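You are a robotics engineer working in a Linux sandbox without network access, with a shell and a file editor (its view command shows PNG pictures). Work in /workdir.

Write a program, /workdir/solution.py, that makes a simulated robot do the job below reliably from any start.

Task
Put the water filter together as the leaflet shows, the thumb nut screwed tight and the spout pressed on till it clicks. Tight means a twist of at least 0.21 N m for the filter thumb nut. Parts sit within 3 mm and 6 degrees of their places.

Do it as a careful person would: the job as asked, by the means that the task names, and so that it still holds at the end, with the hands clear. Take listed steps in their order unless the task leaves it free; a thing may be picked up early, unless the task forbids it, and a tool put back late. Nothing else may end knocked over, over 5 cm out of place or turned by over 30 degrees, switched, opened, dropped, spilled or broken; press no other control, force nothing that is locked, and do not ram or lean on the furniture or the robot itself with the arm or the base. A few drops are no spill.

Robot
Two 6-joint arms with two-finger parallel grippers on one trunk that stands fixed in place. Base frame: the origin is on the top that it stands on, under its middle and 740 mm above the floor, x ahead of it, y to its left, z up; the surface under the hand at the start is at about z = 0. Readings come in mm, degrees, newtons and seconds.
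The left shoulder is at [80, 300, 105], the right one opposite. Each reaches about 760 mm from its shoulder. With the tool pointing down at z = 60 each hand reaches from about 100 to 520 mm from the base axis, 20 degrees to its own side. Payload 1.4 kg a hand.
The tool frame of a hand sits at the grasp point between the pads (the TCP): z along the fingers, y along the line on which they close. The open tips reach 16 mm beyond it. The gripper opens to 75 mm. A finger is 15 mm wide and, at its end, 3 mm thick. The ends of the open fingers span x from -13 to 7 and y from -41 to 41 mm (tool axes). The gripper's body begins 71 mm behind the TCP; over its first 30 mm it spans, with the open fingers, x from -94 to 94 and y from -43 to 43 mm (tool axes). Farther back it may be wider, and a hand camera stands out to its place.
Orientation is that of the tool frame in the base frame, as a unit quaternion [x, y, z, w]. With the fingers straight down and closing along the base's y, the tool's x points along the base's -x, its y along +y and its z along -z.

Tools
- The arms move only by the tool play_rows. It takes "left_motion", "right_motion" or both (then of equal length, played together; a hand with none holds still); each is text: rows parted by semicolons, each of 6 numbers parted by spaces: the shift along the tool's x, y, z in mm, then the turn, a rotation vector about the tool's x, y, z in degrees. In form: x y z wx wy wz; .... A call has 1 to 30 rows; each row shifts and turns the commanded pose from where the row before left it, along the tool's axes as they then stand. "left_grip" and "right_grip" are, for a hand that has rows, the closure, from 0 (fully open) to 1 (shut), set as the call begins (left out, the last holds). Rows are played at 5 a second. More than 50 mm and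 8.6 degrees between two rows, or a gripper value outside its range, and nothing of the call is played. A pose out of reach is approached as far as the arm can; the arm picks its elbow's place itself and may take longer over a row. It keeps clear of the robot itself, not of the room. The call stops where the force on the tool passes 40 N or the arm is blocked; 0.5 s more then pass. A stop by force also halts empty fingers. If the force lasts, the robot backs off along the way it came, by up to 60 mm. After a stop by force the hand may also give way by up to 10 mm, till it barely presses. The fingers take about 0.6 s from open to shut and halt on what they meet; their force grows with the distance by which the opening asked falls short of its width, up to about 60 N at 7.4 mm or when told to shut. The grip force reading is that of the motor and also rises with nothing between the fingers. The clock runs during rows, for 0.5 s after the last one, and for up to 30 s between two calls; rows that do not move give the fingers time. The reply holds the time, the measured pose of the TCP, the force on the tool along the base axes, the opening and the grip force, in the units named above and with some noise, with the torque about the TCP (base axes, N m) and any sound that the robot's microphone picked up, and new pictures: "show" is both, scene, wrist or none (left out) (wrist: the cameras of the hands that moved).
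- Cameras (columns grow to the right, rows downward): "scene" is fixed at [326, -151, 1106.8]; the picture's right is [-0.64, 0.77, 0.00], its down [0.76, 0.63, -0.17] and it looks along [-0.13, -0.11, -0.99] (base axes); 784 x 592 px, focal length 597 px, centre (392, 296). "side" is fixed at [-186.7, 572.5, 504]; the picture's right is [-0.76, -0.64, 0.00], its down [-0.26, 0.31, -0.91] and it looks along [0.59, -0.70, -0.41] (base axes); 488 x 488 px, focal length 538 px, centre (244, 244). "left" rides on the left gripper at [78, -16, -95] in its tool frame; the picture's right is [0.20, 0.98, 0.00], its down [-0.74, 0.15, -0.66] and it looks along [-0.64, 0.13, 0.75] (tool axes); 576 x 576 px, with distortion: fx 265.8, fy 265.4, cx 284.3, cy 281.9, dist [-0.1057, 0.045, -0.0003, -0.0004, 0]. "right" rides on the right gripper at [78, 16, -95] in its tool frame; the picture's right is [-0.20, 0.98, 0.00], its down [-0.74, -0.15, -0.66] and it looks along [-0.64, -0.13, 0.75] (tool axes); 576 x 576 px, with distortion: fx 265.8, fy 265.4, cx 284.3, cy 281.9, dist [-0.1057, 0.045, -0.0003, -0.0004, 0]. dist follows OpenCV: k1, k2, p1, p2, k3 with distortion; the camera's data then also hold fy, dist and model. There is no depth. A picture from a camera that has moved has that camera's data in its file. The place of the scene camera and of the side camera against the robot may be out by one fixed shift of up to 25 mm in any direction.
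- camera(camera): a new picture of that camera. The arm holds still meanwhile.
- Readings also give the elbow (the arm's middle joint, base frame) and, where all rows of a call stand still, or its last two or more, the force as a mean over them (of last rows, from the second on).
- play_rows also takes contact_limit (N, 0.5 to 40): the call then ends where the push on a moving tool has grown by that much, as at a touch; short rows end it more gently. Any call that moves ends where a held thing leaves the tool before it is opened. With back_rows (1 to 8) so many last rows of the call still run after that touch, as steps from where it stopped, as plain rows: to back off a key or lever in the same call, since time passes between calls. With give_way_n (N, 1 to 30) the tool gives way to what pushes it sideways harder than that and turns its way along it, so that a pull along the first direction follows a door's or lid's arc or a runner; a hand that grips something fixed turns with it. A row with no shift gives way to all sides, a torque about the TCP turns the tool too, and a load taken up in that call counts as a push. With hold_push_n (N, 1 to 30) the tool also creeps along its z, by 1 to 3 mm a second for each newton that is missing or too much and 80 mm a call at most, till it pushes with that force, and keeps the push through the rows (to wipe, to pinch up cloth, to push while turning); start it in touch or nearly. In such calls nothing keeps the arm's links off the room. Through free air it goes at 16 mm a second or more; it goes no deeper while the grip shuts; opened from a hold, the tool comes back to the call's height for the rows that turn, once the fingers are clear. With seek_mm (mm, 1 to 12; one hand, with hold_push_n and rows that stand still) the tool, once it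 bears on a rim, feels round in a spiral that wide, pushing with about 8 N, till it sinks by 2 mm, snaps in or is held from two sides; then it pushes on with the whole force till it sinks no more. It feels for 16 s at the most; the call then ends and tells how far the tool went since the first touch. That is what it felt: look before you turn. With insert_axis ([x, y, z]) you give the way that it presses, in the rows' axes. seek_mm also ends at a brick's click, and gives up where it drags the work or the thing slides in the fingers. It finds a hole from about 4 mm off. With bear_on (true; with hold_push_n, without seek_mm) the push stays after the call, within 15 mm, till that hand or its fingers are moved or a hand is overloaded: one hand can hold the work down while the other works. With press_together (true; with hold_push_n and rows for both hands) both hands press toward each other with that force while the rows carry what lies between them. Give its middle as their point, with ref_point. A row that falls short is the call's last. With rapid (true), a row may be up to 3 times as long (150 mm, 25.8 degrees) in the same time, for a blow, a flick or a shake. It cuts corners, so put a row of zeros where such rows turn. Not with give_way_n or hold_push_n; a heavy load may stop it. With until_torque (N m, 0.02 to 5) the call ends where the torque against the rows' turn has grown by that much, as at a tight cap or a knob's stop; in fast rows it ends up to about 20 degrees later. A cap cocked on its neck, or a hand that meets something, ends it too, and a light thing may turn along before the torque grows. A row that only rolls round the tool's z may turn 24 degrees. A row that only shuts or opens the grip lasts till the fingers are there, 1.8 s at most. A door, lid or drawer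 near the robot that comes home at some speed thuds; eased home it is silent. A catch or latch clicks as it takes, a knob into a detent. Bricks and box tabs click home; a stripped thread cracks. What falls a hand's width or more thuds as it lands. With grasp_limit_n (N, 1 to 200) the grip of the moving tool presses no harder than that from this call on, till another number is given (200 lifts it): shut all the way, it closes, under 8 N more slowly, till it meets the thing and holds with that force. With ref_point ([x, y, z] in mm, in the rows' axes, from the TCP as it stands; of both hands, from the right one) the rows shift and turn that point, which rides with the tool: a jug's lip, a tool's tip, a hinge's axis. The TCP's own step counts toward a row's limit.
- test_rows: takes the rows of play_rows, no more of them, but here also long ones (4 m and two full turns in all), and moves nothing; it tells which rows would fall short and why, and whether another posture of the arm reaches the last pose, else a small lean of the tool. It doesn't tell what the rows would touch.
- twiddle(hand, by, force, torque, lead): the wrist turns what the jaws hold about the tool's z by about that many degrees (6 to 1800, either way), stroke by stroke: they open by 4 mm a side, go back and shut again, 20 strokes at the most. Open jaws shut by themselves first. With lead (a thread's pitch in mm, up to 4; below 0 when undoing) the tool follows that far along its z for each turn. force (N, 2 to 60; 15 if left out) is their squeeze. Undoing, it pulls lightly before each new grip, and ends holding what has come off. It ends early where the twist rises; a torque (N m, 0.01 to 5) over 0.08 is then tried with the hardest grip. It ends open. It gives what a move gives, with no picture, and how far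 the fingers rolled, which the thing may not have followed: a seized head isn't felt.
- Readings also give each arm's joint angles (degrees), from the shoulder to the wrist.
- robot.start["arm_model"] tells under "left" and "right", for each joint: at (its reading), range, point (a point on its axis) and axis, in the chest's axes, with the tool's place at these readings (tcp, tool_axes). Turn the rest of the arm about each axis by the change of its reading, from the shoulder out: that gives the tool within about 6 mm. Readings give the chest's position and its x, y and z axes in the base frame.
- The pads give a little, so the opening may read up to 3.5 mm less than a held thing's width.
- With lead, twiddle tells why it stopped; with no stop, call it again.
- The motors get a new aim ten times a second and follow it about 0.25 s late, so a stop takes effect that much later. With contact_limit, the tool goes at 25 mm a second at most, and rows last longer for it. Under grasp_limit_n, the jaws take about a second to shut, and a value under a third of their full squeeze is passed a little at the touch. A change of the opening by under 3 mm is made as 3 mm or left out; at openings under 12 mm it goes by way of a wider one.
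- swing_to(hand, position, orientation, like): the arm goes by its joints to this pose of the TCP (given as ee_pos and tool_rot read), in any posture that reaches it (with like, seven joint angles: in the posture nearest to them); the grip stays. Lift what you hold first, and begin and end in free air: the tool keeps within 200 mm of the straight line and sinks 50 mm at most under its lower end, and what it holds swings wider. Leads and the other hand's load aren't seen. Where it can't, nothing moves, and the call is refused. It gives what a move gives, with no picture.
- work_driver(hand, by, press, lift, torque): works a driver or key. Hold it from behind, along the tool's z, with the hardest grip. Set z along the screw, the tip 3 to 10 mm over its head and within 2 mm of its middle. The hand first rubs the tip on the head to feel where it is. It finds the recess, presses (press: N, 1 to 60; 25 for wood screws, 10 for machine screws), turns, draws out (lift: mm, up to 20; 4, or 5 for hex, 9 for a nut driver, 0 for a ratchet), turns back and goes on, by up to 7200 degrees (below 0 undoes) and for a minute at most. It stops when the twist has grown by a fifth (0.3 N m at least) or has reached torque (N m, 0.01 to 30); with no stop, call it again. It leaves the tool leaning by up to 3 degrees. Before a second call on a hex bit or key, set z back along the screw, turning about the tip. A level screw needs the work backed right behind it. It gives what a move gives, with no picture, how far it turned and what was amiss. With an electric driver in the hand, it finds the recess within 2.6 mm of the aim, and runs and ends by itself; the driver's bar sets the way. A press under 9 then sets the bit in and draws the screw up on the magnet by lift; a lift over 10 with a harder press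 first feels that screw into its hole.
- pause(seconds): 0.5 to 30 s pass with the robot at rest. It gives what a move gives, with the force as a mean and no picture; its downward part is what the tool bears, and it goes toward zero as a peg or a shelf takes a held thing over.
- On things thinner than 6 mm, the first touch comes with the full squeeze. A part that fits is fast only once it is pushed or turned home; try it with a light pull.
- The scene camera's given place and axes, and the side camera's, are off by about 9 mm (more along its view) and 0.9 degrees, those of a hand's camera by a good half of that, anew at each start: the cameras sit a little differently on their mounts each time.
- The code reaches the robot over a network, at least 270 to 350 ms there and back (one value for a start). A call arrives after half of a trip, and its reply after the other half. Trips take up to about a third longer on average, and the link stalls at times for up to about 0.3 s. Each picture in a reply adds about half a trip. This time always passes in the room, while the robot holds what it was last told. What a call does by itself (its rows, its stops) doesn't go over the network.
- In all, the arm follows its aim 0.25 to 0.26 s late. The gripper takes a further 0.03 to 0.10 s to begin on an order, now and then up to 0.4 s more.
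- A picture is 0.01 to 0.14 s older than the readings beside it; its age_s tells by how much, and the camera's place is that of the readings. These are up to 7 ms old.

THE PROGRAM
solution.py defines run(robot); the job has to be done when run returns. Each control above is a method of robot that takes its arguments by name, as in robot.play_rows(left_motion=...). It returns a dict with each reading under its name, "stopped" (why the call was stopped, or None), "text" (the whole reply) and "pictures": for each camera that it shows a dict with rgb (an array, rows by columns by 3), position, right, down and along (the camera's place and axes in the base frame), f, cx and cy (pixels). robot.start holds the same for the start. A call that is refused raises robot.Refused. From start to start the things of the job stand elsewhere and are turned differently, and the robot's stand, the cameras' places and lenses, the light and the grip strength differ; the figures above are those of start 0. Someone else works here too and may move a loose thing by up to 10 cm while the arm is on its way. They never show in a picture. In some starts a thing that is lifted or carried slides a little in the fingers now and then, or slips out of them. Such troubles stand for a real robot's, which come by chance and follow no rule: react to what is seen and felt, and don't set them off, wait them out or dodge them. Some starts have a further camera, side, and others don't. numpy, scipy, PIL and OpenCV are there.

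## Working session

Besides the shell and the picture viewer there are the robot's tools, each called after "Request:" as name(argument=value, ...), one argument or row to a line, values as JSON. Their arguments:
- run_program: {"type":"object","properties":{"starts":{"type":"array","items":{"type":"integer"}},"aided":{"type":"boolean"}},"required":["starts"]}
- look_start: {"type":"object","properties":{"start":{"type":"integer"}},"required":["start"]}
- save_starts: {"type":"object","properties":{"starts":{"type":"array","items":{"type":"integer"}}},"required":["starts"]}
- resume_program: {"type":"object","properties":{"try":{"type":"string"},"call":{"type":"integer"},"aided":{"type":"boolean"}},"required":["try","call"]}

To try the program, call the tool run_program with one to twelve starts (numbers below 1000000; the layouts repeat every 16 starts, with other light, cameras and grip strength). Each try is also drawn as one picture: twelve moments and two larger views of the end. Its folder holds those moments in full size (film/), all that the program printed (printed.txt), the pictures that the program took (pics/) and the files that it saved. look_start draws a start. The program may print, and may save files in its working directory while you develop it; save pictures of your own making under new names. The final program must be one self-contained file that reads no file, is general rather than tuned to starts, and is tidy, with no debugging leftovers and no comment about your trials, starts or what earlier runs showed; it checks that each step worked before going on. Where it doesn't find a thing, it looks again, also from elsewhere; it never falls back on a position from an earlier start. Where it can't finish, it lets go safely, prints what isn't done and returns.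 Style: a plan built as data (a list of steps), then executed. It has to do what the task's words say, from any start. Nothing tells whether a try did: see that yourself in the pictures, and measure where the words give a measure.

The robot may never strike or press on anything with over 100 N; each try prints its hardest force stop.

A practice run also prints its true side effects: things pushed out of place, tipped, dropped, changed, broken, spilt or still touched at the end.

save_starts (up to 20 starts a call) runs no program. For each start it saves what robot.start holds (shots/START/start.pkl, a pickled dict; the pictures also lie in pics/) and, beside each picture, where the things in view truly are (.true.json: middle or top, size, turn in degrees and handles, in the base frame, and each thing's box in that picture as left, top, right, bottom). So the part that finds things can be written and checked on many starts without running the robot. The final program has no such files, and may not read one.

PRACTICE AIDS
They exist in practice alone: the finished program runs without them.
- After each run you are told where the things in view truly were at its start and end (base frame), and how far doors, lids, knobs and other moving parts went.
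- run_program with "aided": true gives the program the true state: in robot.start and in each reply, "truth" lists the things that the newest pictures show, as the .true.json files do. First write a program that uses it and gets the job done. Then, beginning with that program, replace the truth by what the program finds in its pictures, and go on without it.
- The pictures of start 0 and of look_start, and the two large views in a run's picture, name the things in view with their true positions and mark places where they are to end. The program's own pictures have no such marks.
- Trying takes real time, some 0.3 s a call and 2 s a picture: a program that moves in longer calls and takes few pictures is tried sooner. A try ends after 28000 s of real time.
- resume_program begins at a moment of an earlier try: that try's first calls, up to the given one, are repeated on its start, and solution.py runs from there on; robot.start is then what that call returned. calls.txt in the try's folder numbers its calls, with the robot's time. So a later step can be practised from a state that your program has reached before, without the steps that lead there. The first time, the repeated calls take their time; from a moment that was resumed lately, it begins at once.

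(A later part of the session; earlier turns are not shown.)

```bash
cd /workdir && cat xr.py; cat mk.sh; cat src/f_arm.py
```

```text
def run(robot):
    robot=Spy(robot)
    done=load('039_start59/p8',robot);job=load('039_start59/p7',robot);cell=job.cell
    for a in cell.arms: a.restart(robot.start,0.8)
    arm=job.arm=cell.arms[1];sl=cell.all('sleeve')[0];job.source,job.taken=done.source,done.taken
    sl.put(arm.pose*done.taken.inverse()*done.source,np.zeros(6),arm);sl.loosen([0.7,0.4,0.6,1,1,1],TIPS);arm.held=sl
    print('gap',arm.gap,arm.pose.origin)
    if arm.gap>60: arm.held=None;job.expect(sl,26.)
    for k in range(8,10):
        log('== step',k,PLAN[k][0],'call',DBG['calls'])
        try: carry_out(job,*PLAN[k])
        except (Trouble,robot.Refused) as e:
            print('STOPPED',k,repr(e)); save(job,'fail')
            with suppress(Trouble,robot.Refused): job.leave_off()
            return
        save(job,'p%d'%k)
    job.withdraw()
#!/bin/bash
cd /workdir && cat src/*.py dbg.py $1 > solution.py && python3 -c "import ast;ast.parse(open('solution.py').read())"
# ---------------------------------------------------------------- arms

class Trouble(Exception):
    """A step cannot be done."""


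class Mishap(Trouble):
    """A step went wrong in a way that a new attempt may put right."""


class Arm:
    """One arm: where its hand truly is, and how to lead its joints through their friction."""

    BAND = np.array([0.48, 0.38, 1.07, 1.2, 0.8, 0.8])
    BAND_PER_LOAD = np.array([0.0, 0.14, 0.0, 0.0, 1.6, 0.0])
    SAG = np.array([0.0, 0.07, 0.22, 0.28, 0.48, 0.0])
    LASH = np.array([0.18, 0.05, 0.03, 0.06, 0.2, 0.05])
    SLACK = np.array([0.07, 0.04, 0.04, 0.08, 0.1, 0.1])
    STIFFNESS = np.array([80.0, 80.0, 80.0, 30.0, 30.0, 30.0])

    def __init__(self, robot, belief, name):
        self.robot, self.belief, self.name = robot, belief, name
        self.side = 1 if name == "left" else -1
        self.stand = np.round(robot.start["chest position"]) + [60.0, 300.0 * self.side, 0.0]
        self.foot = Frame(belief, Pose(turn(EY, -0.6), self.stand), [8.0, 4.0, 2.0, 0.35, 0.7, 0.05])
        self.errors = np.array([np.zeros(6), self.SAG, self.LASH, np.zeros(6)])
        belief.join(self, np.r_[0.6, 0.8, 1.2, 2.0, 1.8, 2.8, 0.4 * self.SAG, 0.5 * self.LASH, self.SLACK])
        self.bias, self.drag, self.lean = np.zeros((3, 6))
        self.doubt = np.diag(np.repeat([0.0, 0.3, 0.15], 6) ** 2)
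        self.restart(robot.start, 0.2)
        mount = self.read_pose.inverse() * told_pose(robot.start["pictures"][name])
        self.camera = Frame(belief, mount, [4.5, 3.5, 5.0, 0.35, 0.35, 0.35], self)
        self.fingers = Thing(belief, "fingers", Pose(), np.zeros(6), self, finger_shape(OPEN, self.side))
        self.held, self.other, self.finger_looks, self.parked, self.heard = None, None, 0, False, ""

    # -- the true pose

    def shift(self, step):
        self.errors += step.reshape(4, 6)
        self.links = None

    def terms(self, q, lean):
        """What each row of `errors` is multiplied by: offset, sag, backlash and slack."""
        return np.array([np.ones(6), Kinematics.loads(q), -lean, np.ones(6)])

    def angles(self):
        return self.q + np.sum(self.errors * self.terms(self.q, self.lean), 0)

    def linkage(self):
        if self.links is None:
            self.links = Kinematics.linkage(self.angles())
        return self.links

    @property
    def pose(self):
        return self.foot.pose * self.linkage()[2]

    def jacobian(self):
        points, axes, tool = self.linkage()
        turned = self.foot.pose.axes
        joints = np.vstack([turned @ np.radians(np.cross(axes, tool.origin - points)).T, turned @ axes.T])
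        result = levered(self.foot.jacobian(), turned @ tool.origin)
        result[:, self.slots] = np.hstack([joints * term for term in self.terms(self.q, self.lean)])
        return result

    def aim(self, pose):
        """The motor angles at which the tool truly has this pose."""
        links = Kinematics.inverse(self.foot.pose.inverse() * pose)
        return links - np.sum(self.errors * self.terms(links, np.zeros(6)), 0)

    def reached(self, q):
        """The true pose of the tool at these motor angles."""
        return self.foot.pose * Kinematics.forward(q + np.sum(self.errors * self.terms(q, np.zeros(6)), 0))

    def trimmed(self, goal, point, tilt=0.8, yaw=6.0):
        """A pose close to the goal that asks no joint for a step too small to free it.

        `point` is the spot of the tool that matters most; `tilt` and `yaw` are the degrees
        that count as much as a third of a millimetre there.
        """
        want, have = Kinematics.inverse(self.foot.pose.inverse() * goal), self.angles()
        points, axes, tool = Kinematics.linkage(want)
        effect = np.vstack([np.radians(np.cross(axes, tool(point) - points)).T * 3.0, axes.T / [[tilt], [tilt], [yaw]]])
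        choices = []
        for moving in map(np.array, product((False, True), repeat=6)):
            miss = have - want
            miss[moving] = np.linalg.lstsq(effect[:, moving], -effect[:, ~moving] @ miss[~moving], rcond=None)[0]
            if np.all(np.abs(want + miss - have)[moving] > 0.3):
                choices.append((np.sum((effect @ miss) ** 2) + np.sum((0.15 * effect[:, moving]) ** 2), want + miss))
        return self.foot.pose * Kinematics.forward(min(choices, key=lambda choice: choice[0])[1])

    # -- driving

    def read(self, reply):
        self.reply = dict(reply, pictures=dict(reply.get("pictures") or {}))
        self.read_pose = Pose(Rotation.from_quat(reply[self.name + "_tool_rot"]).as_matrix(), reply[self.name + "_ee_pos"])
        self.gap = reply[self.name + "_finger_gap"]
        self.force = np.array(reply[self.name + "_ft_force"], float)
        self.torque = np.array(reply[self.name + "_torque"], float)
        self.q = Kinematics.inverse(Pose(self.read_pose.axes, self.read_pose.origin - self.stand))
        self.links = None

    def moved(self, reply):
        """Take in the reply to a call that may have moved the arm."""
        before = self.q
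        self.read(reply)
        self.heard += str(reply.get("heard", ""))
        travel = self.q - before
        self.lean = np.clip(self.lean + travel / 0.25, -1.0, 1.0)
        keep = np.exp(-np.abs(travel) / 6.0 - 0.03)
        self.errors[3] *= keep
        self.belief.loosen(self.slots[18:], self.SLACK * np.sqrt(1 - keep ** 2), keep)

    def send(self, commands, grip=None, **options):
        """Play a list of commanded joint angles as rows; tell whether all were played."""
        poses = [Kinematics.forward(q) for q in [self.command] + list(commands)]
        steps = [a.inverse() * b for a, b in zip(poses, poses[1:])]
        options[self.name + "_motion"] = "; ".join(
            " ".join("%.3f" % v for v in np.r_[step.origin, rotvec(step.axes)]) for step in steps)
        if grip is not None:
            options[self.name + "_grip"] = float(np.clip(1.0 - grip / OPEN, 0.0, 1.0))
        self.moved(self.robot.play_rows(**options))
        moving, self.command = np.any(commands[-1] != self.command), np.array(commands[-1])
        stop = self.reply["stopped"] or next((value for key, value in self.reply.items() if "out of reach" in key), None)
        if stop:
            for arm in (self, self.other):
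                arm.restart(self.reply, 0.6)
            if "short by 0.0 mm" in str(stop):
                self.command = Kinematics.inverse(Pose(self.read_pose.axes, poses[-1].origin))
            if "until_torque" not in options and (moving or self.reply["stopped"]):
                raise Mishap("the %s arm was stopped (%s)" % (self.name, stop))
        return not stop

    def restart(self, reply, spread):
        """Take the commanded pose to be the measured one, give or take some degrees a joint."""
        self.read(reply)
        self.command, twists = self.q.copy(), Kinematics.twists(self.q)
        self.doubt[:6] = self.doubt[:, :6] = 0.0
        self.doubt[:6, :6] = twists @ twists.T * spread ** 2

    def band(self, q):
        """By how much a command has to lead each joint to move it against its friction."""
        return self.BAND + self.BAND_PER_LOAD * np.abs(Kinematics.loads(q)) + self.drag

    def learn(self, sense, stuck, travel):
        """Update the commanded pose, and the joints' bias and drag, from those last led in `sense`."""
        drift = np.r_[np.zeros(6), 3.0, 10.0, 10.0, 10.0, 3.0, 3.0, np.ones(6)] * 1e-4
        self.doubt += np.diag(drift) * min(travel + 3.0, 25.0)
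        rows = np.c_[np.linalg.inv(Kinematics.twists(self.q)), np.eye(6), np.diag(sense)][sense != 0.0]
        miss = (self.command - self.q - self.bias - sense * (self.band(self.q) + 0.15 * stuck))[sense != 0.0]
        scatter = rows @ self.doubt @ rows.T
        gain = self.doubt @ rows.T @ np.linalg.inv(scatter + np.diag(0.04 + 0.01 * miss ** 2 / (0.04 + np.diag(scatter))))
        twist, bias, drag = (gain @ miss).reshape(3, 6)
        self.doubt -= gain @ rows @ self.doubt
        self.command = Kinematics.inverse(Pose().nudged(-twist) * Kinematics.forward(self.command))
        self.bias, self.drag = self.bias + bias, np.clip(self.drag + drag, -0.6 * self.BAND, 1.5 * self.BAND)

    def follow(self, path, wait=0, rest=3, free=np.inf, **options):
        """Take the joints through a list of angles, leading each by its dead band.

        The bands are learnt from moves that end within `free` mm, and so have met nothing.
        """
        start = self.q.copy()
        commands, sense, run = [], np.zeros(6), np.zeros(6)
        last = start - self.errors[2] * self.lean
        for q in path:
            moving = np.abs(q - last) > 0.08
            now = np.where(moving, np.sign(q - last), sense)
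            run = np.where(now == sense, run, 0.0) + np.abs(q - last) * moving
            sense, last = now, np.where(moving, q, last)
            lead = np.where(sense, q + sense * (self.band(q) + self.errors[2]), start)
            commands.append(np.clip(lead + self.bias, Kinematics.LOW + 0.3, Kinematics.HIGH - 0.3))
        pace = 2.8 if options.get("rapid") else 1.0
        commands = [self.command] * wait + self.spaced(commands, pace) + [commands[-1]] * rest
        whole, self.parked = True, False
        while whole and commands:
            count = len(commands) if len(commands) <= 30 else 26
            whole, commands = self.send(commands[:count], **options), commands[count:]
        if whole and np.linalg.norm(self.reached(path[-1])(TIPS) - self.pose(TIPS)) < free:
            self.learn(sense * (run > 0.2), np.abs(self.q - start) < 0.1, np.abs(self.q - start).max())
        return whole

    def spaced(self, commands, pace=1.0):
        """The same commands with further ones between them, so that no row is too long."""
        result, last = [], self.command
        for q in commands:
            step = Kinematics.forward(q).minus(Kinematics.forward(last))
            count = int(max(np.linalg.norm(step[:3]) / 42.0, np.linalg.norm(step[3:]) / 7.5, np.abs(q - last).max() / 9.0) / pace) + 1
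            result += [last + (q - last) * (k + 1) / count for k in range(count)]
            last = q
        return result

    def line(self, start, end, speed):
        """Joint angles along a straight line, a set for each row, slowing down toward the end."""
        step = end.minus(start)
        count = int(max(np.linalg.norm(step[:3]) / speed, np.linalg.norm(step[3:]) / 6.0)) + 1
        shares = [(k + 1) / count for k in range(count - 1)] + [1 - 0.35 / count, 1 - 0.1 / count, 1.0]
        return [self.aim(start.nudged(step * share)) for share in shares]

    def glide(self, pose, speed=20.0, **options):
        if Kinematics.margin(self.aim(pose)) < -3.0:
            raise Mishap("the %s arm does not reach far enough" % self.name)
        return self.follow(self.line(self.pose, pose, speed), **options)

    def settle(self, goal, point, within, yaw=6.0):
        """Bring a point of the tool to its place in a pose, correcting what a first move leaves over."""
        for _ in range(3):
            self.glide(self.trimmed(goal, point, yaw=yaw), 8.0, free=8.0)
            if np.linalg.norm((self.pose(point) - goal(point)) / within) < 1.0:
                break

    def grip(self, width, rows=5, **options):
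        return self.send([self.command] * rows, grip=width, **options)

    def bearing_down(self, q, force):
        """The motor angles that press the fingertips straight down with a force, against something at `q`."""
        points, axes, tool = Kinematics.linkage(q)
        levers = np.cross(axes, tool(TIPS) - points)[:, 2] / 1000.0
        return q - np.degrees(force * levers / self.STIFFNESS)

    def balls(self, pose):
        """The arm with its tool at a pose, as balls (x, y, z, radius) in the room."""
        joints = self.foot.pose(Kinematics.linkage(self.aim(pose))[0][[0, 2, 3]])
        links = np.vstack([np.linspace(joints[0], joints[1], 5), np.linspace(joints[1], joints[2], 6)])
        hand = hand_balls(self.gap, self.side)[::3]
        return np.vstack([np.c_[links, np.full(len(links), 50.0)], np.c_[pose(hand[:, :3]), hand[:, 3] + 10.0]])
```

```bash
cd /workdir && ls runs/039_start48 | head -30; cat dbg.py | head -60; for r in runs/033_start* runs/039*; do f=$(ls $r/log*.txt 2>/dev/null | head -1); [ -n "$f" ] && { echo $r; awk '/== step 12/,/== step 13/' $f | grep wind | awk '{for(i=1;i<=NF;i++) if($i=="wind") a=$(i+1); else if($i=="T") t=$(i+1); printf "%s:%s ", a, t} END{print ""}'; }; done
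```

```text
calls.txt
film
film.png
joints.pkl
log.txt
o000_r.jpg
o001_r.jpg
o002_r.jpg
o003_r.jpg
o004_r.jpg
o005_r.jpg
o006_r.jpg
o007_r.jpg
o008_r.jpg
o009_r.jpg
o010_r.jpg
o011_r.jpg
o012_r.jpg
o013_r.jpg
o014_r.jpg
o015_r.jpg
o016_r.jpg
o017_r.jpg
o018_r.jpg
o019_r.jpg
o020_r.jpg
o021_r.jpg
o022_r.jpg
o023_r.jpg
o024_r.jpg
# ---- development harness
import pickle, os, time
np.set_printoptions(suppress=True, linewidth=220, precision=1)
KIND={'filter base':'base','seal ring':'ring','strainer disc':'disc','filter sleeve':'sleeve','filter lid':'lid','filter thumb nut':'nut','filter spout':'spout','cartridge tray':'tray','housing tray':'tray'}
DBG=dict(n=0,truth=[],calls=0)
import builtins
def log(*a):
    with open('log.txt','a') as f: builtins.print(*a,file=f)
def print(*a): log(*a);builtins.print(*a)
def truth_pose(t):
    R=turn(EZ,t['yaw']);o=at_height(t['centre'],t['foot_top_z'][0])
    if t['name']=='filter base': o=o-R@[19.8,0,0]
    if t['name']=='filter spout': o=o-R@[17.7,0,0]
    return Pose(R,o)
def truth_of(thing):
    c=[t for t in DBG['truth'] if KIND.get(t['name'],t['name'])==thing.kind and 'foot_top_z' in t]
    return min(c,key=lambda t:np.linalg.norm(truth_pose(t).origin-thing.pose.origin)) if c else None
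class Spy:
    def __init__(self,robot): DBG['truth']=robot.start.get('truth') or []; pickle.dump(dict(robot.start),open('start.pkl','wb')); self.r=robot; self.start=robot.start; self.Refused=robot.Refused
    def __getattr__(self,k):
        if k.startswith('__') or k=='r': raise AttributeError(k)
        f=getattr(self.r,k)
        def g(**kw):
            rep=f(**kw);DBG['calls']+=1
            if rep.get('truth'):
                new=rep['truth'];names=[t['name'] for t in new]
                DBG['truth']=new+[t for t in DBG['truth'] if t['name'] not in names or ('disc' in t['name'] and names.count(t['name'])<3 and min(np.linalg.norm(np.subtract(t['centre'],u['centre'])) for u in new if 'disc' in u['name'])>3 )]
            odd=[str(v)[:150] for kk,v in rep.items() if k!='test_rows' and v and ('reach' in kk or 'sound' in kk or 'heard' in kk or kk=='stopped')]
            if odd: (log if 'torque grew' in odd[0] or odd==['snap'] else print)('  !',DBG['calls'],k,odd)
            DBG['last']=rep
            return rep
        return g
    def __getstate__(self): return {'x':1}
    def __setstate__(self,s): pass
def snap(cell,view,tag):
    im=(255*(view.rgb/255)**0.75).astype(np.uint8);im=cv2.resize(im,None,fx=2,fy=2,interpolation=cv2.INTER_CUBIC)
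    for l in outlines(view,cell.things,cell.things):
        o,w=view.nearest_edges(l.pixels,l.along,l.normals,1,l.thing.shape.gains)
        for p,g in zip(l.pixels,(w>.3)&(np.abs(o)<1)): cv2.circle(im,(int((p[0]+.25)*16),int((p[1]+.25)*16)),8,(0,255,0) if g else (255,0,255),-1,cv2.LINE_AA,3)
    if view.camera is not cell.scene: im=im[::-1,::-1]
    cv2.imwrite('o%03d_%s.jpg'%(DBG['n'],tag),im[...,::-1],[1,88]);DBG['n']+=1
_look=Cell.look
def look(self,arm,*a,**k):
    b=arm.pose;v=_look(self,arm,*a,**k)
    log('   look',DBG['n'],'c%d'%DBG['calls'],arm.name[0],'jump',arm.pose.minus(b),' '.join('%s%.0f'%(t.kind[:2] if t.found else t.kind[:2].upper(),t.match*10) for t in self.things if t.shown>.25))
    pickle.dump((dict(rgb=v.rgb,f=v.focal[0],fy=v.focal[1],cx=v.centre[0]+.5,cy=v.centre[1]+.5,dist=v.radial),v.eye.axes,v.eye.origin,v.open>.5,[(t.kind,t.pose.axes,t.pose.origin,t.found) for t in self.things],DBG['truth']),open('v%03d.pkl'%DBG['n'],'wb'))
    snap(self,v,arm.name[0]);return v
Cell.look=look
def report(cell,rel=None):
    out=[]
    for t in cell.things:
        tt=truth_of(t)
        if tt: out.append('%s%s'%(t.kind[:3],t.pose.origin-truth_pose(tt).origin))
    log('   est-true',' '.join(out))
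def _module():
    import sys,types
    m=types.ModuleType('sol');m.__dict__.update({k:v for k,v in globals().items() if not k.startswith('__')});sys.modules['sol']=m
    for k,v in list(globals().items()):
        if isinstance(v,type) and v.__module__=='<run_path>': v.__module__='sol'
def save(obj,name):
runs/033_start106
76:0.11 52:0.09 28:0.09 4:0.08 -20:0.12 -44:0.18 -68:0.24 -80:0.24 -79:0.11 76:0.30 64:0.30 52:0.38 40:0.43 41:0.25 
runs/033_start111
52:0.10 28:0.14 4:0.10 -20:0.10 -44:0.10 -64:0.06 -63:-0.08 52:0.10 28:0.11 4:0.12 -20:0.10 -44:0.10 -64:0.20 -63:0.04 52:0.26 40:0.29 28:0.31 16:0.37 4:0.26 5:0.00 52:0.42 53:0.14 
runs/033_start119
56:0.13 32:0.08 8:0.11 -16:0.11 -40:0.06 -64:0.08 -63:-0.07 56:0.09 32:0.11 8:0.20 -16:0.29 -28:0.35 -40:0.39 -52:0.40 -51:0.18 
runs/033_start20
52:0.13 28:0.11 4:0.14 -20:0.11 -44:0.09 -64:0.09 -63:-0.07 52:0.06 28:0.09 4:0.13 -20:0.20 -44:0.30 -56:0.35 -64:0.36 -63:0.10 52:0.41 53:0.16 
runs/033_start27
56:0.07 32:0.09 8:0.09 -16:0.05 -40:0.16 -64:0.27 -63:0.06 56:0.26 44:0.32 32:0.36 20:0.40 21:0.17 
runs/033_start38
68:0.08 44:0.08 20:0.11 -4:0.08 -28:0.12 -52:0.08 -76:0.08 -75:-0.06 68:0.07 44:0.10 20:0.10 -4:0.07 -28:0.10 -52:0.19 -76:0.28 -75:0.12 68:0.27 56:0.37 44:0.42 45:0.23 
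runs/033_start42
76:0.06 52:0.07 28:0.07 4:0.09 -20:0.12 -44:0.19 -68:0.26 -80:0.30 -79:0.06 76:0.29 64:0.33 52:0.36 40:0.41 28:0.55 29:0.30 
runs/033_start44
64:0.07 40:0.06 16:0.09 -8:0.10 -32:0.07 -56:0.22 -76:0.24 -75:0.03 64:0.34 52:0.36 40:0.43 41:0.28 
runs/033_start45
72:0.10 48:0.08 24:0.10 0:0.10 -24:0.10 -48:0.11 -72:0.10 -80:0.16 -79:-0.13 72:0.18 48:0.28 36:0.35 24:0.37 12:0.46 13:0.16 
runs/033_start46
52:0.09 28:0.12 4:0.21 -20:0.28 -32:0.29 -44:0.37 -56:0.40 -55:0.21 
runs/033_start47
52:0.11 28:0.11 4:0.13 -20:0.09 -44:0.06 -64:0.00 -63:-0.06 52:0.13 28:0.16 4:0.07 -20:0.11 -44:0.08 -64:0.06 -63:-0.06 52:0.12 28:0.20 4:0.23 52:0.27 40:0.30 28:0.38 16:0.47 17:0.16 
runs/033_start50
60:0.08 36:0.11 12:0.09 -12:0.11 -36:0.13 -60:0.08 -72:0.13 -71:-0.04 60:0.11 36:0.13 12:0.14 -12:0.22 -36:0.30 -48:0.31 -60:0.42 -59:0.15 
runs/039_start48
52:0.09 28:0.09 4:0.09 -20:0.17 -44:0.23 -68:0.27 -67:0.12 52:0.40 53:0.16 
runs/039_start59
56:0.08 32:0.09 8:0.11 -16:0.12 -40:0.10 -64:0.15 -63:0.01 56:0.22 32:0.29 20:0.34 8:0.39 9:0.11 
```

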